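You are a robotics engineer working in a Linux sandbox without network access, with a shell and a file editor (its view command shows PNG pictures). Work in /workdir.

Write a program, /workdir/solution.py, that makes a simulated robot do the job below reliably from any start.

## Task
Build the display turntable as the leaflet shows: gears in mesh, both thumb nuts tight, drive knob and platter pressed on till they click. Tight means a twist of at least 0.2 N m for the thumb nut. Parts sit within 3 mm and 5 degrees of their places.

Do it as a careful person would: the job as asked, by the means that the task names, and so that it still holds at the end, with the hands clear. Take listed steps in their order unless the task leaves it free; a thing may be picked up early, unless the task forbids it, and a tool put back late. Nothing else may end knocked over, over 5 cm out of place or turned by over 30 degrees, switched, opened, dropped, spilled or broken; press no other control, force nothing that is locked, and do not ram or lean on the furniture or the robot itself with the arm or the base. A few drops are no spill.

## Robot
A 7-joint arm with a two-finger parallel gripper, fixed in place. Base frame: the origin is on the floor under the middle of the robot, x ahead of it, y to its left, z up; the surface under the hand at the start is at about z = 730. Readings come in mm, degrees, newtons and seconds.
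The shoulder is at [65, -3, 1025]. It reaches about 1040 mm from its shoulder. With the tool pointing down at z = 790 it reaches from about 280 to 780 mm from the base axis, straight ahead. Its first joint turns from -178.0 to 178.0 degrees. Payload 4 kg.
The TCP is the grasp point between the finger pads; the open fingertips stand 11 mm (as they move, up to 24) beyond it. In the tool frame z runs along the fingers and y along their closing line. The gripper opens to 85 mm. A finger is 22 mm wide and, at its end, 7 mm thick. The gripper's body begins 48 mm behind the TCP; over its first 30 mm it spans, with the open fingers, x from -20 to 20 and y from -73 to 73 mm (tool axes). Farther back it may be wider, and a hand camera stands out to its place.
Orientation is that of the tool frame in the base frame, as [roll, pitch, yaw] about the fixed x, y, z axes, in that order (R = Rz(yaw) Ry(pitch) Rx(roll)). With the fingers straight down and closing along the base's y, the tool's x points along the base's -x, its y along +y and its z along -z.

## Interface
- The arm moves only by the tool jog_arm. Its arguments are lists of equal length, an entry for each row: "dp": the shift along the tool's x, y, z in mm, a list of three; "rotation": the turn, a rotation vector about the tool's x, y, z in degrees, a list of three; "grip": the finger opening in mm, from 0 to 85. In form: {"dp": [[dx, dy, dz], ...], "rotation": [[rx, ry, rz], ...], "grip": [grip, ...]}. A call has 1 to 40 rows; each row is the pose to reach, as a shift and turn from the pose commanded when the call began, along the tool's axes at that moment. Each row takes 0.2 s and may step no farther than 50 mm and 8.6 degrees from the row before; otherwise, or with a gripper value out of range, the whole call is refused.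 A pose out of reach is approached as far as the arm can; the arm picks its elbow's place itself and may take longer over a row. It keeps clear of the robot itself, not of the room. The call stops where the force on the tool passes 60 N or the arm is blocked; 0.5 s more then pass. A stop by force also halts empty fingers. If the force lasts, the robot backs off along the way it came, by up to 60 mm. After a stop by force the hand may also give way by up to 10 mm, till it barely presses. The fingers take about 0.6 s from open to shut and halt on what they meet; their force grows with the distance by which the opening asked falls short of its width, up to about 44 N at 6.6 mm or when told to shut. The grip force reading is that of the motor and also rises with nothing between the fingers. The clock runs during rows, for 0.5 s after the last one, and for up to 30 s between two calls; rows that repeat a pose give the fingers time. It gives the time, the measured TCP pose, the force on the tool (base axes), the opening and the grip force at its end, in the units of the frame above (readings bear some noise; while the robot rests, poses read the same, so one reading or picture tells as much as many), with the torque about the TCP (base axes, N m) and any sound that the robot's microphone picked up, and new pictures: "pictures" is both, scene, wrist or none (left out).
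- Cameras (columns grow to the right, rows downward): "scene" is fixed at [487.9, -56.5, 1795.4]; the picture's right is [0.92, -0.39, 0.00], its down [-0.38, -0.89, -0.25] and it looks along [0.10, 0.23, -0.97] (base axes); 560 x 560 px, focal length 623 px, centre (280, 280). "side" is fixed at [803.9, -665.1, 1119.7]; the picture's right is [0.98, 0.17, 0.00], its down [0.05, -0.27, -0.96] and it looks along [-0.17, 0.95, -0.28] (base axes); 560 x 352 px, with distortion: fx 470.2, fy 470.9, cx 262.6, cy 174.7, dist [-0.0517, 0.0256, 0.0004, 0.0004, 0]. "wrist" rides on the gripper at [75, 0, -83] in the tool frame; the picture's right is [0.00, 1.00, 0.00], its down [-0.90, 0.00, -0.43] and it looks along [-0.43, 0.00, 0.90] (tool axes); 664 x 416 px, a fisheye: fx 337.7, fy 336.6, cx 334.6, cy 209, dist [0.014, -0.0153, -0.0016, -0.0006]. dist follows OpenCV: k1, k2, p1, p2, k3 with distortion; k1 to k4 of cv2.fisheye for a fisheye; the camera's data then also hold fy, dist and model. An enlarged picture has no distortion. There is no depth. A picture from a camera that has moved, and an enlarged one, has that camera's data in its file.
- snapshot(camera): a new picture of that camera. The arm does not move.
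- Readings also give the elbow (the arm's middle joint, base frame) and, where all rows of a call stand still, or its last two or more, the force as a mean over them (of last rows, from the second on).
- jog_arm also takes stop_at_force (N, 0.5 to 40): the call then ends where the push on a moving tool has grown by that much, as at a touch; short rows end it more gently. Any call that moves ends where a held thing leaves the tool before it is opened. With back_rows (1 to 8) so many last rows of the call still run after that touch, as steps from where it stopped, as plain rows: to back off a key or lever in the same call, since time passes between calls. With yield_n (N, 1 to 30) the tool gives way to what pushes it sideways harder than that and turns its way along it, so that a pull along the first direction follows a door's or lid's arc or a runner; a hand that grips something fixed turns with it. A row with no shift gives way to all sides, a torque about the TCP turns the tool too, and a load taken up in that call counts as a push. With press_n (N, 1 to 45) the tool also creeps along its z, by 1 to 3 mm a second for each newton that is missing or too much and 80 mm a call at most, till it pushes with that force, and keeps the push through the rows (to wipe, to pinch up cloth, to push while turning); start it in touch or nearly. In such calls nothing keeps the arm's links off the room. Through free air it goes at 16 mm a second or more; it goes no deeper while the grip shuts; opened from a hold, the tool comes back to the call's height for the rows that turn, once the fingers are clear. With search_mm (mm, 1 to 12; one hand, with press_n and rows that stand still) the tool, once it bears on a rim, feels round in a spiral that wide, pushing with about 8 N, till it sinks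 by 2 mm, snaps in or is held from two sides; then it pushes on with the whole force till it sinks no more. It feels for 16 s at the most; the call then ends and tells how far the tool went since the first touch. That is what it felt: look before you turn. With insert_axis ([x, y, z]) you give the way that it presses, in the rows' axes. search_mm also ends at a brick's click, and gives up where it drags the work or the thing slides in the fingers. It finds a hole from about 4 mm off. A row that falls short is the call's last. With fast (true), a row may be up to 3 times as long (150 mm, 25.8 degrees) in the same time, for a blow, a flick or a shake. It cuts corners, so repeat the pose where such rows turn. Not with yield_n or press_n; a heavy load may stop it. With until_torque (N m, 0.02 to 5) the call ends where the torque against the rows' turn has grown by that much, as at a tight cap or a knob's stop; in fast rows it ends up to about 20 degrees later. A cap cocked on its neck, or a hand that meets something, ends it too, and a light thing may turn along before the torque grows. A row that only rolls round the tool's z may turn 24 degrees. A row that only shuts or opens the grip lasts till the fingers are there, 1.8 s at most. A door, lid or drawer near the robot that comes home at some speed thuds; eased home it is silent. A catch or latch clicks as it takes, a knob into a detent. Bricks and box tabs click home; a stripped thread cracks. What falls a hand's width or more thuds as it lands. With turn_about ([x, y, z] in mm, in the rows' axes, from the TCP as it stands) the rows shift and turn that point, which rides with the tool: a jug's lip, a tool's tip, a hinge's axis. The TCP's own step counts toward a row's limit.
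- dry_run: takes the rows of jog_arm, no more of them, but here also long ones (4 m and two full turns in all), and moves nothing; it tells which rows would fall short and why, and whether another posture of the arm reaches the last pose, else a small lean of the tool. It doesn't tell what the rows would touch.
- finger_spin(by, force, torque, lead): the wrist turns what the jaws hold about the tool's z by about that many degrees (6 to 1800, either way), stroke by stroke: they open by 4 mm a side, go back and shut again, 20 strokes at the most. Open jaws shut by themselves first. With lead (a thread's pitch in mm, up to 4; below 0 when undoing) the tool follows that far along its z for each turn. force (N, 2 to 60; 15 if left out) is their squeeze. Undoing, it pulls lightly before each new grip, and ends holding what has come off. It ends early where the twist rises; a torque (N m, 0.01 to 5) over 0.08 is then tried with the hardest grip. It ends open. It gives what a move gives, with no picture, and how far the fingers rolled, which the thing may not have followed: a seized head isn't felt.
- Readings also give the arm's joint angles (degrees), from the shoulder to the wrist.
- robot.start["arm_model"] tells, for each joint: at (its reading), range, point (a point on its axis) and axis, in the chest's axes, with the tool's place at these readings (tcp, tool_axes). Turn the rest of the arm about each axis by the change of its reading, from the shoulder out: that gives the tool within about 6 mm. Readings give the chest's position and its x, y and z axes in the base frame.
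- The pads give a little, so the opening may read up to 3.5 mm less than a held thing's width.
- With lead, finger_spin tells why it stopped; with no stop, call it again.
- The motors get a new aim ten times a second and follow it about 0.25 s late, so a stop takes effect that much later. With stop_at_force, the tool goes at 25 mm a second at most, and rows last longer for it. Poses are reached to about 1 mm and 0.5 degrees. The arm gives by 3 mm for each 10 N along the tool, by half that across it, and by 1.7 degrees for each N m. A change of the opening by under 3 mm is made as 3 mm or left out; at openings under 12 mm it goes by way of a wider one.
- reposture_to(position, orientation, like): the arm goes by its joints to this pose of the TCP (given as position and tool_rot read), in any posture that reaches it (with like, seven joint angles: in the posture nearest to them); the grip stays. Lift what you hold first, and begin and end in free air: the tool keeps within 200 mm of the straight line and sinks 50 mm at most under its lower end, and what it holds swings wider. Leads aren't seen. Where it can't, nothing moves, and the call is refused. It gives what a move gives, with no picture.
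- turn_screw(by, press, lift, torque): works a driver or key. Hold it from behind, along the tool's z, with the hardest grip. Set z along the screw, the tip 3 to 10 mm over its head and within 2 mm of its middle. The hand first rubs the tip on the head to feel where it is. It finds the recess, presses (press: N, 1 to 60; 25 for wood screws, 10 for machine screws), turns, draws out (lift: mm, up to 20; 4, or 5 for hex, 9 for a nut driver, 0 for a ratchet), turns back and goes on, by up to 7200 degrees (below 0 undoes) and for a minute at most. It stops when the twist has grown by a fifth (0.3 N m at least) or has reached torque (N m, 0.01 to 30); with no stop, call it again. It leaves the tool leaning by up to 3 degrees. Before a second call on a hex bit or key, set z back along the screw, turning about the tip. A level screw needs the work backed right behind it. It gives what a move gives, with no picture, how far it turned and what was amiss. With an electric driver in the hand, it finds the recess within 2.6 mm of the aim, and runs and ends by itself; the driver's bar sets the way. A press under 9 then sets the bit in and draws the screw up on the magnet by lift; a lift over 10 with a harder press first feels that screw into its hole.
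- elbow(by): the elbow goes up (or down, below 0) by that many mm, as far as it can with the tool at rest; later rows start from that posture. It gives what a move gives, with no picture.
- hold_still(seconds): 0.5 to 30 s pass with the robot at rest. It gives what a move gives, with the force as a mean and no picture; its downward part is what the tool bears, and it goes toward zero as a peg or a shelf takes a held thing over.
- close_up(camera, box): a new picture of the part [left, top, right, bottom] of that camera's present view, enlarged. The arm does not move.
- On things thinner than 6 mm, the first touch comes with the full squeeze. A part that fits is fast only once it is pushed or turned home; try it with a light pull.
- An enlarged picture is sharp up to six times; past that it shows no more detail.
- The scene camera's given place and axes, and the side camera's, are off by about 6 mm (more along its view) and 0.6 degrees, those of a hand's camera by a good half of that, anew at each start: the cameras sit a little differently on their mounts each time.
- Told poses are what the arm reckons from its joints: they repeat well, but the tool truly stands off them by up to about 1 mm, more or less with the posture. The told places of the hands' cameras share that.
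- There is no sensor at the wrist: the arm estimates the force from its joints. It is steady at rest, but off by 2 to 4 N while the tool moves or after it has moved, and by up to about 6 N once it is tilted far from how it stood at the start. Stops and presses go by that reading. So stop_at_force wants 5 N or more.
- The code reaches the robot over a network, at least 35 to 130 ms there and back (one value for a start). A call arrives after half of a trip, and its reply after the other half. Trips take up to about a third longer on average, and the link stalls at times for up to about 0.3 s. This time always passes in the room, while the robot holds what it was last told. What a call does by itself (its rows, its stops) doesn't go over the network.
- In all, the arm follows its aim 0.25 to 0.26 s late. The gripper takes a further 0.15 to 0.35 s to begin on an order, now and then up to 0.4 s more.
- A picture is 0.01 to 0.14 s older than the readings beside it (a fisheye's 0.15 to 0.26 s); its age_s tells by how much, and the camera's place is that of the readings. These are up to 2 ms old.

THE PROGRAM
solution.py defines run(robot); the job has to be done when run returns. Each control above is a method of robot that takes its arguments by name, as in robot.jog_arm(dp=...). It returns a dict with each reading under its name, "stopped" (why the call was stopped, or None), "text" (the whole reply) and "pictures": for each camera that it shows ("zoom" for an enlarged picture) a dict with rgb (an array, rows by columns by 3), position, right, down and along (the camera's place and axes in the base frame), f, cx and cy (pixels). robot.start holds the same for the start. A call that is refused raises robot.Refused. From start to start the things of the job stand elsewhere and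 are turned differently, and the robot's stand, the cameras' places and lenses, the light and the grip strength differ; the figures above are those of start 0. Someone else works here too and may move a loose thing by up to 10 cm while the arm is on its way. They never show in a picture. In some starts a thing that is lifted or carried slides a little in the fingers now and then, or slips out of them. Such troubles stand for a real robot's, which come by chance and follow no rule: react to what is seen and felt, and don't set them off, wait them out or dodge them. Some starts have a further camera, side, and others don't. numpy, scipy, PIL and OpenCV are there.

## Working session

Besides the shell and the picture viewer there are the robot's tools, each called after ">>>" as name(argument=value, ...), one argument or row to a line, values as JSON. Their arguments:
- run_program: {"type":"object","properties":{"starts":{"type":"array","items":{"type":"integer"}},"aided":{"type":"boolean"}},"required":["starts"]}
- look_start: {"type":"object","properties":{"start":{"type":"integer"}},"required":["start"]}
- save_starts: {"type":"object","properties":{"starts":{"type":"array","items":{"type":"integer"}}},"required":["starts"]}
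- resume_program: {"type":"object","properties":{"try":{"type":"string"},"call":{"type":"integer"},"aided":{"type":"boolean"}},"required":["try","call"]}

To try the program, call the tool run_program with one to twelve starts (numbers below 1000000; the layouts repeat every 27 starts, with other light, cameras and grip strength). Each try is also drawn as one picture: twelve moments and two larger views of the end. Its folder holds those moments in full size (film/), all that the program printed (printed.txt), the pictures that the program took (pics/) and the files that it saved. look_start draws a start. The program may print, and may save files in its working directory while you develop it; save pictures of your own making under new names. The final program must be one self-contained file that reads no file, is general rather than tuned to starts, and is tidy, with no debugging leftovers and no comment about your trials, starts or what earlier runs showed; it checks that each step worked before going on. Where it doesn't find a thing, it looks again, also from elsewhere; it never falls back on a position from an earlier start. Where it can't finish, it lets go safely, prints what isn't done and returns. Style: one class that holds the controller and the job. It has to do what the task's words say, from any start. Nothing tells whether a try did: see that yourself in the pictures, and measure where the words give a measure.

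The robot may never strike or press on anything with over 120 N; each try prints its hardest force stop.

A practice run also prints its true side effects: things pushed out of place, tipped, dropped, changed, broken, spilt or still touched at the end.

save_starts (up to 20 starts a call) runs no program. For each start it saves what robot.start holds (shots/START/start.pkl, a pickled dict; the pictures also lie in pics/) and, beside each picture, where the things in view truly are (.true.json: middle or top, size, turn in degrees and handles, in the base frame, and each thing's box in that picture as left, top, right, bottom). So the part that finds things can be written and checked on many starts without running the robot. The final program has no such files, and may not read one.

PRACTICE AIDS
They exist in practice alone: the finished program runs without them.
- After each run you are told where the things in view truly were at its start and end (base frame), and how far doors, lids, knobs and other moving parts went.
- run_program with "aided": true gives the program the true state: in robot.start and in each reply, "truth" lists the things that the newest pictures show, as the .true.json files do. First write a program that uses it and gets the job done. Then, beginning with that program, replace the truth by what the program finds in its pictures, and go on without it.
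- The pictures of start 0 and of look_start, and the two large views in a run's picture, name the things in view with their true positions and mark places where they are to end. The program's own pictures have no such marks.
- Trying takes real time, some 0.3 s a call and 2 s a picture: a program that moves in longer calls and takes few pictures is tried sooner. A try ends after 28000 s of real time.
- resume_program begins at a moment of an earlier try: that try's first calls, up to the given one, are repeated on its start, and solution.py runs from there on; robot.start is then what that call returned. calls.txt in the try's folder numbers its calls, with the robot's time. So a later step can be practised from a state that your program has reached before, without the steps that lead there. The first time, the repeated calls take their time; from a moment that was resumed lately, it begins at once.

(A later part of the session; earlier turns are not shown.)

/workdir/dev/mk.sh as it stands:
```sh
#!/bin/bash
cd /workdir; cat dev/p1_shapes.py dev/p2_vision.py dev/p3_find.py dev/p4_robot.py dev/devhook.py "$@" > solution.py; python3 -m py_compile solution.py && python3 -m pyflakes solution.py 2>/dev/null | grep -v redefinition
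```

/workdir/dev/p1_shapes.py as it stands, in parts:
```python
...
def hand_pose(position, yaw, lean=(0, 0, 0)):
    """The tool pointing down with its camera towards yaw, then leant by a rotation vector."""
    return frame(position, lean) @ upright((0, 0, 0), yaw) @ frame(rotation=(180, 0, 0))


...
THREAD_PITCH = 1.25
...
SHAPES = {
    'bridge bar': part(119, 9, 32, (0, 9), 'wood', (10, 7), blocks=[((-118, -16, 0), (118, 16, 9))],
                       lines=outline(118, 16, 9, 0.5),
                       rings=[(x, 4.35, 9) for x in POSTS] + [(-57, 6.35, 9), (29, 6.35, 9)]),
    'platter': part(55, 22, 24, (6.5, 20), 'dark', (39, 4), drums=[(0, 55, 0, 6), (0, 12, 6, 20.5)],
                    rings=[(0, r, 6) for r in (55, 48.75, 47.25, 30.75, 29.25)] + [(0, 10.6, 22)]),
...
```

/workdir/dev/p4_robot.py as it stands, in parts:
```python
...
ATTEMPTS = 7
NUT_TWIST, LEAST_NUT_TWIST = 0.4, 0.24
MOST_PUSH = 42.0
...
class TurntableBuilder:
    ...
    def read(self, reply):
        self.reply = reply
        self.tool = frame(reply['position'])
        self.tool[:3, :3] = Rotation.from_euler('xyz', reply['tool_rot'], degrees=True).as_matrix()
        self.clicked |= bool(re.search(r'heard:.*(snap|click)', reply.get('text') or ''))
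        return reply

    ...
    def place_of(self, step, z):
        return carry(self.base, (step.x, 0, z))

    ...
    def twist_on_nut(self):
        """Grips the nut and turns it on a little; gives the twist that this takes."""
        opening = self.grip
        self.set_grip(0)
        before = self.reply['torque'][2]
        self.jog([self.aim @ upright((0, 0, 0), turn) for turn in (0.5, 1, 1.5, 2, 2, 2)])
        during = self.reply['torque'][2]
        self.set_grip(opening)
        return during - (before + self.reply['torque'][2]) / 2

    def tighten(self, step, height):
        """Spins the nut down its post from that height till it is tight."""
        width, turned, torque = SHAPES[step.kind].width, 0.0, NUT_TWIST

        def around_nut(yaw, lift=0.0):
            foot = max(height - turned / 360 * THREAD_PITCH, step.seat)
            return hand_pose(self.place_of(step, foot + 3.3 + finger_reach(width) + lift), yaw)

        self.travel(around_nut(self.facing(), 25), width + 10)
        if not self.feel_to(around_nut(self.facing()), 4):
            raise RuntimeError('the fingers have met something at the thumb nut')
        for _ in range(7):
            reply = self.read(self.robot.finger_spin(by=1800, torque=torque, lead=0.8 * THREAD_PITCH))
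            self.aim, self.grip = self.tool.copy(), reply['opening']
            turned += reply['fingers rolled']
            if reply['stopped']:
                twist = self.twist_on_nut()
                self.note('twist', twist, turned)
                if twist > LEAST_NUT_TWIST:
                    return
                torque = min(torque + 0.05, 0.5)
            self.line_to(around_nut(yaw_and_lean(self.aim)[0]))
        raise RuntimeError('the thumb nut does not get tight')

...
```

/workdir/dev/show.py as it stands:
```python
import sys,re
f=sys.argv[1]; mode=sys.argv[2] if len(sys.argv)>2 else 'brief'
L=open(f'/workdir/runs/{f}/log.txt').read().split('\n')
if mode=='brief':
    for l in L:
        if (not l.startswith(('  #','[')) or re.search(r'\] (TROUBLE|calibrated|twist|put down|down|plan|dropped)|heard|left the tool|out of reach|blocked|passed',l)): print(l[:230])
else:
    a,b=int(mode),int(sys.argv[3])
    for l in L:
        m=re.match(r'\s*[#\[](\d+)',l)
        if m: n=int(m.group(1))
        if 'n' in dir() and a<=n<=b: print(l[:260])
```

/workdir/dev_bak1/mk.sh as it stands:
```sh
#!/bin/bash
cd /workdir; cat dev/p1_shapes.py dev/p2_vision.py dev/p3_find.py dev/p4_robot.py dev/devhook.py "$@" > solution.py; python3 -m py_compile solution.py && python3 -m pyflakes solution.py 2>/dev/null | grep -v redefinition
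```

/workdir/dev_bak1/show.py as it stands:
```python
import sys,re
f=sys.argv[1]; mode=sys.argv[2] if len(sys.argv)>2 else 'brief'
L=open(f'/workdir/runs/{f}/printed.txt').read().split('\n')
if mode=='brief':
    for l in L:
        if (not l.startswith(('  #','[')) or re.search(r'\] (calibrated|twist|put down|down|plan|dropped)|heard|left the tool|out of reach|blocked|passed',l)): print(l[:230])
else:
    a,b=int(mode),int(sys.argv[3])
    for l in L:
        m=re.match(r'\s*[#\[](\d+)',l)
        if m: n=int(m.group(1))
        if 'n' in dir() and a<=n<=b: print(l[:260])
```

View /workdir/runs/013_start0/film.png

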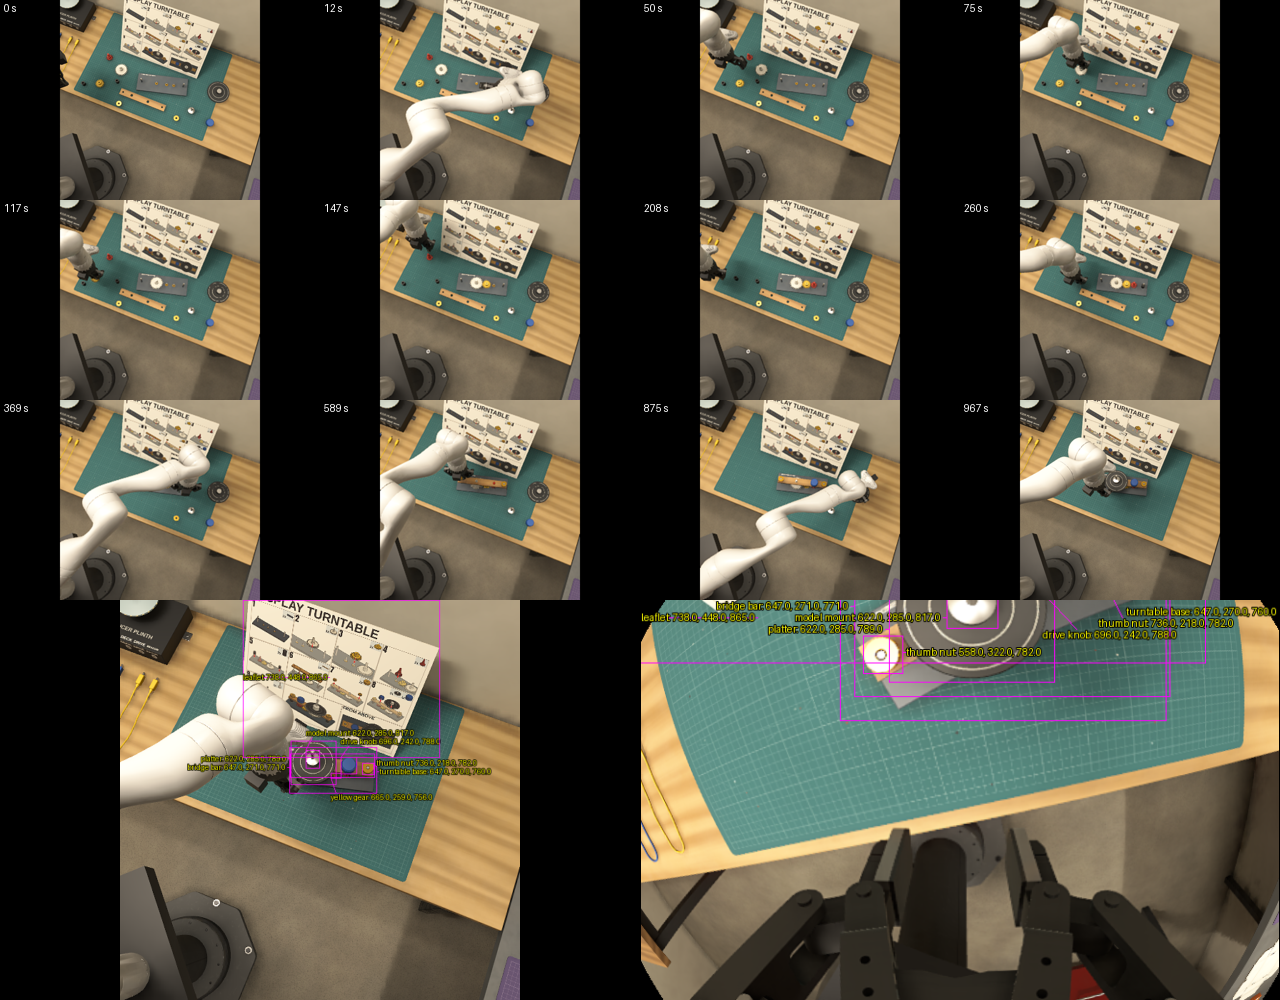

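```bash
cd /workdir; python3 dev/show.py 013_start0 204 221; python3 dev/show.py 013_start0 244 255; python3 dev/show.py 013_start5 208 224; cat runs/013_start0/printed.txt | tail -5; ls runs/013_start0; sed -n 210,220p runs/013_start0/calls.txt | cut -c1-300
```

```text
  #204 jog_arm dp=12 grip=0.00 stop_at_force=9 -> [734.8, 219.9, 810.2] F[-2.8, -4.1, 3.5] Tz0.0 w24.0 q[25, 71, 28, 28, -24, 83, -42] t361.2 
[204] down (-103.54 0.84 51.16 | yaw 98.53 tip 0.16 0.12)
  #205 jog_arm dp=2 grip=0.00 -> [734.8, 219.9, 810.2] F[-2.2, -4.3, 0.9] Tz-0.01 w24.0 q[25, 71, 28, 28, -24, 83, -42] t362.1 
  #206 jog_arm dp=3 grip=35.00 -> [734.8, 219.9, 810.2] F[-0.7, -1.5, -0.2] Tz-0.01 w35.2 q[25, 71, 28, 28, -24, 83, -42] t363.7 
  #207 jog_arm dp=2 grip=35.00 -> [735.0, 220.5, 840.4] F[-1.3, -0.6, -1.6] Tz0.01 w35.2 q[24, 70, 28, 25, -24, 87, -43] t364.6 
  #208 jog_arm dp=17 grip=35.00 -> [713.8, 180.6, 834.0] F[-0.9, -2.8, -1.4] Tz-0.02 w35.2 q[20, 62, 14, 42, -12, 76, 50] t368.6 
[209] part thumb nut <(736.10 218.63 783.45 | yaw 150.15 tip 0.00 0.00) sup 0.97 n 114> 1.00 0.97
  #210 jog_arm dp=5 grip=36.00 -> [735.6, 219.2, 835.6] F[-1.7, -1.9, -0.1] Tz0.05 w35.2 q[20, 71, 14, 23, -13, 87, 45] t370.5 
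  #211 jog_arm dp=9 grip=36.00 stop_at_force=9 -> [735.5, 218.7, 810.4] F[-0.7, -0.1, 0.7] Tz0.14 w35.2 q[20, 71, 14, 26, -13, 83, 46] t372.9 
  #212 finger_spin by=1800 torque=0.40 lead=1.00 -> [735.7, 218.5, 808.5] F[-1.0, -1.1, -1.7] Tz-0.01 w36.0 q[23, 71, 25, 29, -24, 82, -162] t436.2 ['fingers rolled: 930.0']
  #213 jog_arm dp=3 grip=36.00 -> [735.0, 219.4, 806.8] F[-0.3, -1.4, -2.2] Tz0.07 w36.0 q[23, 72, 25, 26, -24, 84, -162] t437.3 
  #214 finger_spin by=1800 torque=0.40 lead=1.00 -> [735.9, 217.9, 804.6] F[-0.3, -1.2, -2.1] Tz0.12 w36.0 q[21, 71, 19, 27, -18, 82, -153] t509.0 ['fingers rolled: 890.0']
  #215 jog_arm dp=3 grip=36.00 -> [735.5, 220.0, 803.7] F[0.3, -0.7, -1.3] Tz0.08 w36.0 q[22, 72, 19, 27, -18, 83, -154] t510.2 
  #216 finger_spin by=1800 torque=0.40 lead=1.00 -> [735.8, 218.1, 803.3] F[-0.2, -0.1, -0.9] Tz0.15 w36.0 q[17, 71, -3, 28, 3, 81, 11] t559.2 ['fingers rolled: 361.0', 'stopped: the twist at the wrist rose to the torque asked for']
  #217 jog_arm dp=3 grip=0.00 -> [735.7, 218.1, 803.3] F[0.0, -0.5, -0.8] Tz0.08 w24.0 q[17, 71, -3, 28, 3, 81, 11] t560.7 
  #218 jog_arm dp=6 grip=0.00 -> [735.7, 218.1, 803.3] F[0.1, -0.2, -1.2] Tz0.49 w24.5 q[17, 71, -2, 28, 3, 81, 10] t562.5 
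  #219 jog_arm dp=3 grip=36.00 -> [735.7, 218.1, 803.3] F[0.2, 0.0, -1.4] Tz0.13 w36.0 q[17, 71, -2, 28, 2, 81, 9] t564.0 
[219] twist 0.39 2181.00
  #220 jog_arm dp=3 grip=36.00 -> [735.3, 217.8, 833.9] F[-0.8, -0.1, -1.6] Tz0.02 w36.0 q[17, 70, -2, 25, 2, 85, 9] t565.2 
  #221 jog_arm dp=8 grip=36.00 -> [712.9, 179.9, 833.0] F[0.5, -0.5, -0.2] Tz0.12 w36.0 q[13, 63, -8, 42, 7, 76, 42] t567.3 
  #244 jog_arm dp=5 grip=36.00 -> [557.6, 323.2, 836.2] F[-0.3, -1.1, -1.8] Tz0.1 w35.2 q[28, 50, -10, 70, 9, 61, 22] t598.6 
  #245 jog_arm dp=9 grip=36.00 stop_at_force=9 -> [558.0, 322.5, 810.6] F[0.3, -0.4, -2.8] Tz0.13 w35.2 q[28, 52, -10, 71, 9, 58, 21] t601.0 
  #246 finger_spin by=1800 torque=0.40 lead=1.00 -> [558.3, 322.9, 808.0] F[-0.4, -1.0, -2.0] Tz0.1 w36.0 q[51, 55, 38, 73, -34, 63, -160] t664.1 ['fingers rolled: 930.0']
  #247 jog_arm dp=3 grip=36.00 -> [557.8, 322.5, 807.6] F[-0.9, -1.0, -2.8] Tz0.12 w36.0 q[51, 55, 38, 72, -34, 64, -160] t665.2 
  #248 finger_spin by=1800 torque=0.40 lead=1.00 -> [558.7, 322.8, 804.7] F[-0.1, -1.5, -1.6] Tz0.07 w36.0 q[50, 56, 37, 72, -34, 64, -161] t737.4 ['fingers rolled: 900.0']
  #249 jog_arm dp=3 grip=36.00 -> [557.7, 322.8, 804.6] F[0.0, -1.7, -1.6] Tz0.12 w36.0 q[51, 55, 37, 72, -34, 63, -161] t738.6 
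  #250 finger_spin by=1800 torque=0.40 lead=1.00 -> [558.0, 322.9, 803.5] F[-0.1, 0.0, 0.0] Tz0.07 w36.0 q[46, 54, 26, 72, -23, 60, -119] t786.8 ['fingers rolled: 335.0', 'stopped: the twist at the wrist rose to the torque asked for']
  #251 jog_arm dp=3 grip=0.00 -> [558.0, 322.9, 803.5] F[0.5, 0.1, 0.0] Tz0.03 w24.0 q[46, 54, 26, 72, -23, 60, -119] t788.4 
  #252 jog_arm dp=6 grip=0.00 -> [558.1, 323.1, 803.5] F[0.9, 0.0, 0.3] Tz0.32 w24.0 q[46, 54, 26, 72, -24, 60, -120] t790.1 
  #253 jog_arm dp=3 grip=36.00 -> [558.0, 323.0, 803.4] F[0.4, 0.1, 0.4] Tz0.11 w36.0 q[46, 54, 26, 72, -24, 60, -120] t791.7 
[253] twist 0.25 2165.00
  #254 jog_arm dp=2 grip=36.00 -> [558.1, 322.4, 833.2] F[1.1, -1.2, -0.9] Tz0.05 w36.0 q[46, 51, 27, 70, -23, 64, -121] t792.6 
  #255 jog_arm dp=27 grip=36.00 -> [536.1, 283.4, 833.4] F[0.5, -0.3, -0.6] Tz0.14 w36.0 q[23, 46, -15, 80, 13, 56, 20] t798.6 
  #208 jog_arm dp=5 grip=36.00 -> [444.1, 412.8, 835.2] F[-1.4, 1.1, 1.1] Tz0.01 w35.1 q[35, 48, -23, 77, 20, 59, -12] t358.5 
  #209 jog_arm dp=9 grip=36.00 stop_at_force=9 -> [444.3, 413.2, 810.4] F[-0.7, 0.3, 2.5] Tz0.03 w35.1 q[35, 50, -22, 78, 21, 56, -12] t360.9 
  #210 finger_spin by=1800 torque=0.40 lead=1.00 -> [444.3, 413.4, 808.2] F[-1.2, 1.4, 0.9] Tz0.03 w35.9 q[65, 51, 34, 81, -31, 57, -164] t423.6 ['fingers rolled: 910.0']
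  #211 jog_arm dp=3 grip=35.90 -> [443.1, 413.2, 807.3] F[-1.0, 0.8, 0.5] Tz-0.1 w35.9 q[65, 51, 34, 80, -31, 58, -165] t424.7 
  #212 finger_spin by=1800 torque=0.40 lead=1.00 -> [444.3, 413.3, 804.8] F[-0.8, 1.7, -2.9] Tz0.07 w35.9 q[66, 52, 36, 81, -34, 58, -163] t497.3 ['fingers rolled: 900.0']
  #213 jog_arm dp=3 grip=35.90 -> [444.3, 413.3, 804.7] F[-0.9, 2.2, -2.1] Tz0.04 w35.9 q[66, 52, 36, 80, -33, 59, -164] t498.4 
  #214 finger_spin by=1800 torque=0.40 lead=1.00 -> [444.0, 413.2, 804.3] F[-0.6, 0.0, -0.2] Tz-0.15 w36.4 q[44, 49, -5, 78, 4, 54, -26] t546.9 ['fingers rolled: 372.0', 'stopped: the twist at the wrist rose to the torque asked for']
  #215 jog_arm dp=3 grip=0.00 -> [444.0, 413.2, 804.3] F[-0.4, 0.4, -0.1] Tz-0.05 w24.4 q[44, 49, -5, 78, 4, 54, -26] t548.4 
  #216 jog_arm dp=6 grip=0.00 -> [443.9, 413.2, 804.3] F[-1.4, -0.7, 0.1] Tz0.15 w24.4 q[44, 49, -4, 78, 3, 54, -28] t550.2 
  #217 jog_arm dp=3 grip=36.40 -> [443.9, 413.2, 804.4] F[-0.6, 0.9, -0.6] Tz-0.09 w36.4 q[44, 49, -4, 78, 3, 54, -28] t551.7 
[217] twist 0.22 2182.00
  #218 jog_arm dp=3 grip=36.40 -> [444.3, 413.6, 803.0] F[0.0, 0.7, 0.0] Tz-0.16 w36.4 q[45, 49, -4, 79, 4, 53, -29] t552.9 
  #219 finger_spin by=1800 torque=0.45 lead=1.00 -> [443.8, 413.2, 802.8] F[-1.2, 3.8, -1.7] Tz-0.01 w36.4 q[45, 49, -3, 79, 3, 53, -30] t587.7 ['fingers rolled: 171.0', 'stopped: the twist at the wrist rose to the torque asked for']
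  #220 jog_arm dp=3 grip=0.00 -> [443.8, 413.2, 802.8] F[-1.2, 3.4, -1.6] Tz0.12 w24.4 q[45, 49, -3, 79, 3, 53, -30] t589.3 
  #221 jog_arm dp=6 grip=0.00 -> [443.7, 413.1, 802.8] F[-1.8, 1.0, 0.4] Tz0.32 w24.7 q[46, 49, -3, 79, 2, 53, -32] t591.0 
  #222 jog_arm dp=3 grip=36.40 -> [443.7, 413.1, 802.8] F[-1.4, 1.4, -0.4] Tz-0.01 w36.9 q[46, 49, -2, 79, 2, 53, -32] t592.5 
[222] twist 0.27 2353.00
  #223 jog_arm dp=3 grip=36.40 -> [444.2, 413.6, 833.9] F[-1.4, 0.5, -0.1] Tz0.06 w36.9 q[46, 46, -3, 77, 2, 57, -32] t593.7 
  #224 jog_arm dp=8 grip=36.40 -> [414.8, 379.2, 832.8] F[1.4, 0.4, 0.2] Tz0.02 w36.9 q[40, 42, -11, 88, 10, 51, -5] t595.8 
the fingers have not closed on the spacer; trying again
The turntable is built.
calls.txt
film
film.png
log.txt
pics
printed.txt
solution.py
210 370.5 s jog_arm
211 372.9 s jog_arm
212 436.2 s finger_spin
213 437.3 s jog_arm
214 509.0 s finger_spin
215 510.2 s jog_arm
216 559.2 s finger_spin
217 560.7 s jog_arm
218 562.5 s jog_arm
219 564.0 s jog_arm
220 565.2 s jog_arm
```

```bash
cd /workdir; grep -h -E '\] (base|part|held|mate|find base|leaflet|bench)' runs/013_start0/log.txt | cut -c1-150 | head -120
```

```text
[1] bench (628.75 347.25 732.00 | yaw -45.00 tip 0.00 -0.00) <(661.69 378.14 732.00 | yaw -44.88 tip 0.00 0.00) sup 0.81 n 70>
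[3] find base scene <(636.64 266.25 735.40 | yaw 149.77 tip 0.00 0.00) sup 0.97 n 385>
[20] leaflet <(670.38 380.37 732.33 | yaw -44.51 tip 0.00 0.00) sup 0.57 n 56>
[23] part bridge bar <(526.33 237.08 732.52 | yaw -44.48 tip 0.00 0.00) sup 1.00 n 194> 1.00 1.00
[24] part white gear <(484.90 425.04 732.66 | yaw -45.00 tip 0.00 0.00) sup 0.82 n 195> 1.00 1.00
[25] part thumb nut <(641.64 88.93 732.08 | yaw -45.00 tip 0.00 0.00) sup 0.86 n 132> 1.00 0.86
[26] part thumb nut <(413.59 261.79 732.46 | yaw -45.00 tip 0.00 0.00) sup 0.91 n 128> 1.00 0.91
[27] part spacer <(445.30 371.97 732.24 | yaw -45.00 tip 0.00 0.00) sup 1.00 n 120> 0.96 1.00
[30] part yellow gear <(363.14 398.13 732.45 | yaw -45.00 tip 0.00 0.00) sup 0.95 n 137> 1.00 1.00
[31] part red gear <(455.05 512.77 732.20 | yaw -45.00 tip 0.00 0.00) sup 0.91 n 211> 1.00 1.00
[32] part spacer <(289.43 425.50 732.13 | yaw -45.00 tip 0.00 0.00) sup 1.00 n 120> 1.00 1.00
[35] part drive knob <(779.32 6.70 731.89 | yaw -45.00 tip 4.47 -4.47) sup 0.88 n 162> 1.00 0.88
[36] part model mount <(721.43 92.53 732.00 | yaw -45.00 tip 0.00 0.00) sup 0.91 n 167> 1.00 0.91
[41] part platter <(888.18 126.10 732.12 | yaw -45.00 tip 0.00 0.00) sup 0.87 n 332> 1.00 0.87
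[43] part white gear <(486.93 424.94 732.58 | yaw -50.17 tip 0.00 0.00) sup 0.90 n 198> 1.00 1.00
[49] held white gear <(487.04 424.77 812.06 | yaw -50.03 tip 0.00 0.00) sup 0.86 n 142> (-0.20 0.62 33.94 | yaw 95.13 tip -0.10 0.00) (-0.57 0.00 33.4
[51] held white gear <(593.95 237.21 809.41 | yaw -35.23 tip 0.21 -0.24) sup 0.84 n 141> (-0.26 0.32 33.89 | yaw 95.13 tip -0.10 0.00) (-0.20 0.62 33.
[52] base <(646.75 270.86 732.33 | yaw 150.07 tip 0.00 0.00) sup 0.99 n 230>
[55] held white gear <(621.51 286.08 768.75 | yaw -34.63 tip -0.22 0.01) sup 0.85 n 143> (-0.21 0.18 33.95 | yaw 95.13 tip -0.10 0.00) (-0.26 0.32 33.
[62] part white gear <(621.94 285.71 746.42 | yaw 150.07 tip 0.00 0.00) sup 0.85 n 202> 1.00 1.00
[64] part yellow gear <(362.87 398.33 732.47 | yaw -50.48 tip 0.00 0.00) sup 0.91 n 137> 1.00 1.00
[70] held yellow gear <(363.06 397.62 812.26 | yaw -50.48 tip 0.11 0.14) sup 0.87 n 68> (-0.39 0.02 34.34 | yaw 103.08 tip -0.28 -0.31) (-0.08 0.00 34
[72] held yellow gear <(610.62 258.81 811.13 | yaw -103.08 tip -0.12 0.09) sup 0.90 n 70> (-0.32 0.35 34.27 | yaw 103.08 tip -0.28 -0.31) (-0.39 0.02 
[73] base <(646.73 270.74 732.33 | yaw 149.99 tip 0.00 0.00) sup 0.90 n 356>
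[73] mate -4.24 0.52
[76] held yellow gear <(665.35 260.32 768.15 | yaw -102.58 tip 0.28 -0.11) sup 0.89 n 70> (-0.15 0.46 34.25 | yaw 103.08 tip -0.28 -0.31) (-0.32 0.35 
[85] part yellow gear <(664.96 260.00 746.40 | yaw 149.99 tip 0.00 0.00) sup 0.95 n 137> 1.00 1.00
[87] part red gear <(455.92 511.98 732.30 | yaw -49.86 tip 0.00 0.00) sup 0.87 n 184> 1.00 1.00
[93] held red gear <(455.83 511.84 811.88 | yaw -49.38 tip 0.00 -0.00) sup 0.74 n 128> (-0.22 0.61 34.42 | yaw 101.58 tip -0.10 0.10) (-0.48 0.00 34.5
[95] held red gear <(643.21 256.81 810.01 | yaw -116.48 tip -0.05 -0.19) sup 0.76 n 138> (-0.12 0.71 34.49 | yaw 101.58 tip -0.10 0.10) (-0.22 0.61 34
[96] base <(646.76 270.21 732.33 | yaw 150.06 tip 0.00 0.00) sup 0.90 n 339>
[96] mate 7.03 0.50
[99] held red gear <(695.56 242.23 767.79 | yaw -124.38 tip 0.05 -0.13) sup 0.77 n 128> (-0.26 0.63 34.41 | yaw 101.58 tip -0.10 0.10) (-0.12 0.71 34.
[106] part red gear <(695.83 242.08 746.41 | yaw 150.06 tip 0.00 0.00) sup 0.90 n 194> 1.00 0.89
[108] part spacer <(289.70 426.38 732.34 | yaw -45.00 tip 0.00 0.00) sup 0.93 n 119> 1.00 0.93
[110] part spacer <(268.51 346.38 732.04 | yaw -44.98 tip -1.05 -2.40) sup 0.40 n 91> 1.00 0.40
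[117] part spacer <(739.07 214.98 744.43 | yaw 150.04 tip 2.09 2.73) sup 0.32 n 100> 0.58 0.32
[119] part spacer <(279.45 428.52 732.34 | yaw -45.00 tip 0.00 0.00) sup 0.36 n 119> 0.00 0.00
[121] part spacer <(355.25 428.65 732.27 | yaw -45.00 tip 0.00 0.00) sup 0.97 n 119> 1.00 0.97
[123] part spacer <(355.11 427.91 732.34 | yaw -45.00 tip 0.00 0.00) sup 0.88 n 120> 1.00 0.88
[129] held spacer <(355.80 428.37 812.90 | yaw -45.00 tip 0.00 0.00) sup 0.87 n 68> (0.74 0.23 28.29 | yaw 100.00 tip 0.20 -0.10) (0.42 0.00 28.36 | y
[131] held spacer <(681.76 203.56 812.02 | yaw -85.10 tip -0.10 0.39) sup 0.97 n 69> (0.69 0.47 28.18 | yaw 100.00 tip 0.20 -0.10) (0.74 0.23 28.29 | 
[132] base <(646.20 270.07 732.33 | yaw 150.11 tip 0.00 0.00) sup 0.81 n 515>
[135] held spacer <(735.32 218.74 795.52 | yaw -85.10 tip 0.17 0.15) sup 0.96 n 70> (0.61 0.38 28.28 | yaw 100.00 tip 0.20 -0.10) (0.69 0.47 28.18 | y
[142] part spacer <(735.33 218.90 744.35 | yaw 150.11 tip 0.00 0.00) sup 0.92 n 104> 0.79 0.92
[144] part spacer <(447.03 372.49 732.29 | yaw -45.00 tip 0.00 0.00) sup 1.00 n 119> 1.00 1.00
[150] held spacer <(447.44 372.10 812.17 | yaw -45.00 tip 0.07 0.07) sup 0.91 n 70> (-0.03 0.57 27.83 | yaw 89.20 tip -0.10 0.10) (-0.18 0.00 27.91 | 
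[152] held spacer <(530.03 274.22 810.17 | yaw -28.90 tip 0.05 0.09) sup 0.88 n 69> (0.21 0.19 28.03 | yaw 89.20 tip -0.10 0.10) (-0.03 0.57 27.83 | y
[153] base <(647.07 271.60 732.33 | yaw 150.09 tip 0.00 0.00) sup 0.85 n 243>
[156] held spacer <(557.27 322.16 794.41 | yaw -29.00 tip -0.01 -0.22) sup 0.90 n 67> (-0.19 0.32 27.98 | yaw 89.20 tip -0.10 0.10) (0.21 0.19 28.03 |
[163] part spacer <(557.62 322.96 744.67 | yaw 150.09 tip 0.00 0.00) sup 0.90 n 106> 0.79 0.90
[165] part bridge bar <(526.44 236.54 732.57 | yaw -44.50 tip 0.00 0.00) sup 1.00 n 194> 1.00 1.00
[171] held bridge bar <(526.06 235.48 812.35 | yaw -44.18 tip -0.07 0.07) sup 0.97 n 120> (0.47 0.73 25.25 | yaw -0.22 tip 0.10 0.10) (0.61 0.00 25.03
[173] held bridge bar <(619.40 223.58 810.17 | yaw 149.95 tip -0.05 -0.09) sup 0.99 n 117> (0.82 0.34 25.03 | yaw -0.25 tip 0.10 0.10) (0.47 0.73 25.2
[174] base <(646.39 271.59 732.33 | yaw 150.17 tip 0.00 0.00) sup 0.83 n 513>
[177] held bridge bar <(646.46 271.70 795.76 | yaw 149.96 tip -0.05 -0.09) sup 0.95 n 118> (0.66 0.57 25.04 | yaw -0.26 tip 0.10 0.10) (0.82 0.34 25.0
[188] part bridge bar <(646.67 271.58 767.28 | yaw 150.11 tip 0.00 0.00) sup 0.96 n 161> 1.00 0.92
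[190] part thumb nut <(414.54 262.44 732.49 | yaw -45.00 tip 0.00 0.00) sup 0.96 n 117> 1.00 0.96
[196] held thumb nut <(415.25 262.08 812.42 | yaw -45.13 tip 2.40 0.00) sup 0.91 n 96> (0.59 0.21 26.58 | yaw 81.32 tip -1.74 -1.52) (0.62 0.00 26.71 
[198] held thumb nut <(687.85 245.81 808.84 | yaw -111.43 tip 0.44 0.07) sup 0.96 n 94> (0.79 0.15 26.80 | yaw 81.32 tip -1.74 -1.52) (0.59 0.21 26.58
[199] base <(646.34 270.34 732.33 | yaw 150.15 tip 0.00 0.00) sup 0.64 n 224>
[202] held thumb nut <(736.15 219.03 795.48 | yaw -111.31 tip -0.25 -0.11) sup 0.86 n 103> (0.83 0.45 26.77 | yaw 81.32 tip -1.74 -1.52) (0.79 0.15 26
[209] part thumb nut <(736.10 218.63 783.45 | yaw 150.15 tip 0.00 0.00) sup 0.97 n 114> 1.00 0.97
[222] part thumb nut <(735.92 218.51 776.28 | yaw 150.15 tip 0.00 0.00) sup 0.95 n 113> 1.00 0.95
[224] part thumb nut <(640.70 87.60 732.23 | yaw -45.00 tip 0.00 0.00) sup 0.95 n 117> 1.00 0.95
[230] held thumb nut <(641.15 87.63 811.49 | yaw -45.00 tip 0.00 -0.00) sup 0.94 n 98> (0.62 0.49 27.22 | yaw 53.70 tip -0.10 -0.20) (0.29 0.00 26.97 
[232] held thumb nut <(529.09 273.66 810.31 | yaw 6.40 tip -0.04 0.14) sup 0.95 n 96> (0.57 0.32 27.29 | yaw 53.70 tip -0.10 -0.20) (0.62 0.49 27.22 |
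[233] base <(647.35 271.58 732.33 | yaw 150.15 tip 0.00 0.00) sup 0.66 n 200>
[236] held thumb nut <(557.67 323.00 795.17 | yaw 6.40 tip -0.04 0.14) sup 0.92 n 97> (0.63 0.15 27.33 | yaw 53.70 tip -0.10 -0.20) (0.57 0.32 27.29 |
[243] part thumb nut <(558.10 322.80 783.86 | yaw 150.15 tip 0.00 0.00) sup 0.99 n 113> 1.00 0.99
[256] part thumb nut <(558.00 322.64 776.22 | yaw 150.15 tip 0.00 0.00) sup 0.96 n 113> 1.00 0.96
[258] part drive knob <(778.54 6.19 732.50 | yaw -45.00 tip 4.51 -4.97) sup 0.94 n 158> 1.00 0.94
[264] held drive knob <(777.94 5.52 815.03 | yaw -45.00 tip 4.51 -4.97) sup 0.91 n 137> (-7.48 0.42 27.41 | yaw 45.89 tip -8.06 -0.33) (-7.68 0.00 27.
[271] part drive knob <(674.57 33.68 732.26 | yaw -42.66 tip 0.00 0.00) sup 0.93 n 159> 1.00 0.93
[277] held drive knob <(674.70 32.74 812.45 | yaw -42.66 tip 0.00 -0.00) sup 0.82 n 137> (-0.42 0.49 25.85 | yaw 45.86 tip -0.20 -0.10) (-0.61 0.00 26
[279] held drive knob <(644.16 228.41 809.83 | yaw -30.86 tip -0.00 -0.00) sup 0.85 n 137> (0.04 0.49 25.88 | yaw 45.86 tip -0.20 -0.10) (-0.42 0.49 2
[280] base <(646.71 270.17 732.33 | yaw 150.11 tip 0.00 0.00) sup 0.77 n 454>
[283] held drive knob <(695.72 242.37 796.12 | yaw -30.26 tip 0.00 0.00) sup 0.80 n 137> (-0.31 0.44 25.78 | yaw 45.86 tip -0.20 -0.10) (0.04 0.49 25.
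[297] part drive knob <(696.29 242.11 778.99 | yaw 150.11 tip 0.00 0.00) sup 0.92 n 154> 1.00 0.92
[299] part platter <(886.98 126.00 731.41 | yaw -45.00 tip 0.00 0.00) sup 0.96 n 282> 0.79 0.96
[305] held platter <(880.37 124.44 819.74 | yaw -45.00 tip 0.10 0.01) sup 0.88 n 197> (-12.08 0.38 31.57 | yaw 55.96 tip -23.30 0.09) (-12.85 0.00 32.
[312] part platter <(497.88 422.79 732.21 | yaw -9.80 tip 0.00 0.00) sup 0.82 n 327> 1.00 0.82
[318] held platter <(498.04 423.66 812.84 | yaw -9.80 tip -0.07 0.07) sup 0.87 n 235> (0.80 0.43 31.55 | yaw 54.10 tip 0.30 -0.10) (0.86 0.00 32.09 | 
[320] held platter <(583.75 220.13 810.93 | yaw 6.30 tip 0.22 -0.01) sup 0.88 n 234> (0.77 0.15 31.77 | yaw 54.10 tip 0.30 -0.10) (0.80 0.43 31.55 | y
[321] base <(646.39 271.08 732.33 | yaw 150.15 tip 0.00 0.00) sup 0.71 n 257>
[324] held platter <(621.62 285.37 796.15 | yaw 5.80 tip -0.07 0.27) sup 0.89 n 236> (1.09 0.31 31.64 | yaw 54.10 tip 0.30 -0.10) (0.77 0.15 31.77 | y
[338] part platter <(621.53 285.28 778.37 | yaw 150.15 tip 0.00 0.00) sup 0.84 n 331> 1.00 0.84
[340] part model mount <(721.20 92.38 732.09 | yaw -45.00 tip 0.00 0.00) sup 0.96 n 184> 1.00 0.96
[346] held model mount <(721.67 92.75 811.91 | yaw -45.00 tip -0.10 -0.01) sup 0.96 n 159> (-0.19 0.48 28.29 | yaw 53.10 tip 0.10 0.10) (-0.21 0.00 28
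[348] held model mount <(594.10 238.92 821.80 | yaw 6.90 tip 0.21 -0.24) sup 0.91 n 163> (0.08 0.50 28.40 | yaw 53.10 tip 0.10 0.10) (-0.19 0.48 28.29
[349] base <(646.82 270.87 732.33 | yaw 150.07 tip 0.00 0.00) sup 0.85 n 461>
[352] held model mount <(621.72 285.52 806.57 | yaw 6.90 tip -0.14 -0.04) sup 0.89 n 156> (0.09 0.32 28.63 | yaw 53.10 tip 0.10 0.10) (0.08 0.50 28.40
[359] part model mount <(621.54 285.62 784.25 | yaw 150.07 tip 0.00 0.00) sup 0.96 n 136> 1.00 0.96
```

```bash
cd /workdir; cp solution.py dev/last_full.py; cat > solution.py <<'EOF'
import numpy as np
def run(robot):
    def show(tag, r):
        t = [(x['name'][:5], x['centre'], x.get('yaw')) for x in r.get('truth') or [] if x['name'] in ('thumb nut', 'turntable base') and abs(x['centre'][1]-245) < 40]
        print(tag, r['tool_rot'], r['torque'], r['opening'], r['grasp_force'], t, [l for l in r['text'].split('\n') if 'heard' in l or 'stopped' in l])
    def turn(a, grip, n=3, pic='wrist'):
        return robot.jog_arm(dp=[[0,0,0]]*n, rotation=[[0,0,a]]*n, grip=[grip]*n, pictures=pic)
    show('open', turn(0, 36))
    show('free+2', turn(2, 36)); show('free-2', turn(-2, 36))
    show('shut', turn(0, 0))
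    for k in range(10): show(f'{k+1}', turn(1, 0))
    show('open', turn(0, 36))
EOF
```

```text
(no output)
```

>>> resume_program(
  try="013_start0",
  call=216,
  aided=true,
)

```text
start 0: the program ran to its end; ended at 577 s after 15 calls; force stops 0; side effects: none; picture: runs/014_start0/film.png
truly, at the start (base frame, mm): turntable base middle [647.0, 270.0, 760.0], turned 150.0 degrees; red gear middle [456.0, 512.0, 754.0], turned 70.0 degrees; yellow gear middle [363.0, 398.0, 742.0], turned -141.0 degrees; white gear middle [487.0, 425.0, 754.0], turned -141.0 degrees; bridge bar middle [527.0, 237.0, 736.0], turned -45.0 degrees; spacer middle [290.0, 426.0, 743.0], turned -159.0 degrees; spacer middle [447.0, 372.0, 743.0], turned 82.0 degrees; model mount middle [721.0, 92.0, 765.0], turned 86.0 degrees; thumb nut middle [414.0, 263.0, 738.0], turned 11.0 degrees; thumb nut middle [641.0, 88.0, 738.0], turned -140.0 degrees; drive knob middle [779.0, 5.0, 742.0], turned -111.0 degrees; platter middle [887.0, 126.0, 743.0], turned 170.0 degrees; yellow lead middle [227.0, 587.0, 732.0]; yellow plug middle [328.0, 660.0, 736.0], turned -45.0 degrees; yellow plug middle [299.0, 688.0, 736.0], turned -45.0 degrees; blue lead middle [152.0, 661.0, 732.0]
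truly, at the end (base frame, mm): turntable base middle [647.0, 270.0, 760.0], turned 149.0 degrees; red gear middle [696.0, 242.0, 768.0], turned -5.0 degrees; yellow gear middle [666.0, 259.0, 756.0], turned 164.0 degrees; white gear middle [622.0, 285.0, 768.0], turned -124.0 degrees; bridge bar middle [647.0, 271.0, 771.0], turned 149.0 degrees; spacer middle [736.0, 218.0, 755.0], turned 154.0 degrees; spacer middle [558.0, 323.0, 755.0], turned 96.0 degrees; model mount middle [721.0, 92.0, 765.0], turned 86.0 degrees; thumb nut middle [736.0, 218.0, 782.0], turned -85.0 degrees; thumb nut middle [641.0, 88.0, 738.0], turned -140.0 degrees; drive knob middle [779.0, 5.0, 742.0], turned -111.0 degrees; platter middle [887.0, 126.0, 743.0], turned 170.0 degrees; leaflet middle [738.0, 448.0, 865.0], turned -45.0 degrees
open [179.7, -0.2, 29.7] [0.06, -0.03, 0.15] 36.0 0.0 [('turnt', [647.0, 270.0, 760.0], 150.0), ('thumb', [736.0, 218.0, 782.0], -82.0)] []
free+2 [179.7, -0.2, 27.8] [0.05, -0.18, 0.09] 36.0 0.1 [('turnt', [647.0, 270.0, 760.0], 150.0), ('thumb', [736.0, 218.0, 782.0], -82.0)] []
free-2 [179.7, -0.2, 29.5] [0.0, -0.08, 0.07] 36.0 0.1 [('turnt', [647.0, 270.0, 760.0], 150.0), ('thumb', [736.0, 218.0, 782.0], -82.0)] []
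shut [179.7, -0.2, 29.6] [-0.17, -0.12, 0.16] 24.0 43.8 [('turnt', [647.0, 270.0, 760.0], 150.0), ('thumb', [736.0, 218.0, 782.0], -82.0)] []
1 [179.7, -0.2, 29.2] [-0.09, -0.01, 0.42] 24.0 43.0 [('turnt', [647.0, 270.0, 760.0], 150.0), ('thumb', [736.0, 218.0, 782.0], -82.0)] []
2 [179.8, -0.2, 28.3] [-0.22, -0.1, 0.53] 24.5 44.0 [('turnt', [647.0, 270.0, 760.0], 150.0), ('thumb', [736.0, 218.0, 782.0], -82.0)] []
3 [179.9, -0.2, 27.5] [0.22, -0.06, 0.41] 24.5 44.1 [('turnt', [647.0, 270.0, 760.0], 150.0), ('thumb', [736.0, 218.0, 782.0], -83.0)] []
4 [179.9, -0.2, 26.7] [-0.04, -0.18, 0.64] 24.5 43.6 [('turnt', [647.0, 270.0, 760.0], 150.0), ('thumb', [736.0, 218.0, 782.0], -83.0)] []
5 [180.0, -0.2, 25.7] [-0.02, -0.12, 0.66] 24.5 43.7 [('turnt', [647.0, 270.0, 760.0], 149.0), ('thumb', [736.0, 218.0, 782.0], -83.0)] []
6 [-180.0, -0.3, 24.5] [0.18, -0.03, 0.56] 24.5 43.7 [('turnt', [647.0, 270.0, 760.0], 149.0), ('thumb', [736.0, 218.0, 782.0], -84.0)] []
7 [-180.0, -0.3, 23.7] [-0.12, -0.19, 0.66] 24.8 43.6 [('turnt', [647.0, 270.0, 760.0], 149.0), ('thumb', [736.0, 218.0, 782.0], -84.0)] []
8 [-180.0, -0.3, 22.4] [-0.07, -0.08, 0.62] 24.8 44.0 [('turnt', [647.0, 270.0, 760.0], 149.0), ('thumb', [736.0, 218.0, 782.0], -85.0)] []
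9 [-179.9, -0.3, 21.6] [-0.13, -0.09, 0.59] 24.8 44.1 [('turnt', [647.0, 270.0, 760.0], 149.0), ('thumb', [736.0, 218.0, 782.0], -85.0)] []
10 [-179.9, -0.3, 20.4] [0.12, -0.06, 0.46] 24.8 43.7 [('turnt', [647.0, 270.0, 760.0], 149.0), ('thumb', [736.0, 218.0, 782.0], -85.0)] []
open [-179.9, -0.3, 19.9] [-0.03, -0.11, 0.07] 35.5 0.0 [('turnt', [647.0, 270.0, 760.0], 149.0), ('thumb', [736.0, 218.0, 782.0], -85.0)] []
```

```bash
cd /workdir; python3 - <<'EOF'
s=open('dev/p4_robot.py').read()
def sub(old,new):
    global s
    assert s.count(old)==1, old
    s=s.replace(old,new)
sub("for turn in (0.5, 1, 1.5, 2, 2, 2)]","for turn in (1, 2, 3, 4, 4)]")
sub("NUT_TWIST, LEAST_NUT_TWIST = 0.4, 0.24","NUT_TWIST, LEAST_NUT_TWIST = 0.4, 0.25")
sub("        width, turned, torque = SHAPES[step.kind].width, 0.0, NUT_TWIST\n","        width = SHAPES[step.kind].width\n")
sub("""            foot = max(height - turned / 360 * THREAD_PITCH, step.seat)
            return hand_pose(self.place_of(step, foot + 3.3""","""            return hand_pose(self.place_of(step, max(height, step.seat) + 3.3""")
sub("torque=torque, lead","torque=NUT_TWIST, lead")
sub("""            turned += reply['fingers rolled']
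            if reply['stopped']:
                twist = self.twist_on_nut()
                self.note('twist', twist, turned)
                if twist > LEAST_NUT_TWIST:
                    return
                torque = min(torque + 0.05, 0.5)
""","""            height -= reply['fingers rolled'] / 360 * THREAD_PITCH
            if reply['stopped'] or height < step.seat:
                twist = self.twist_on_nut()
                self.note('twist', twist, height)
                if twist > LEAST_NUT_TWIST:
                    return
""")
open('dev/p4_robot.py','w').write(s)
EOF
dev/mk.sh
```

```text
(no output)
```

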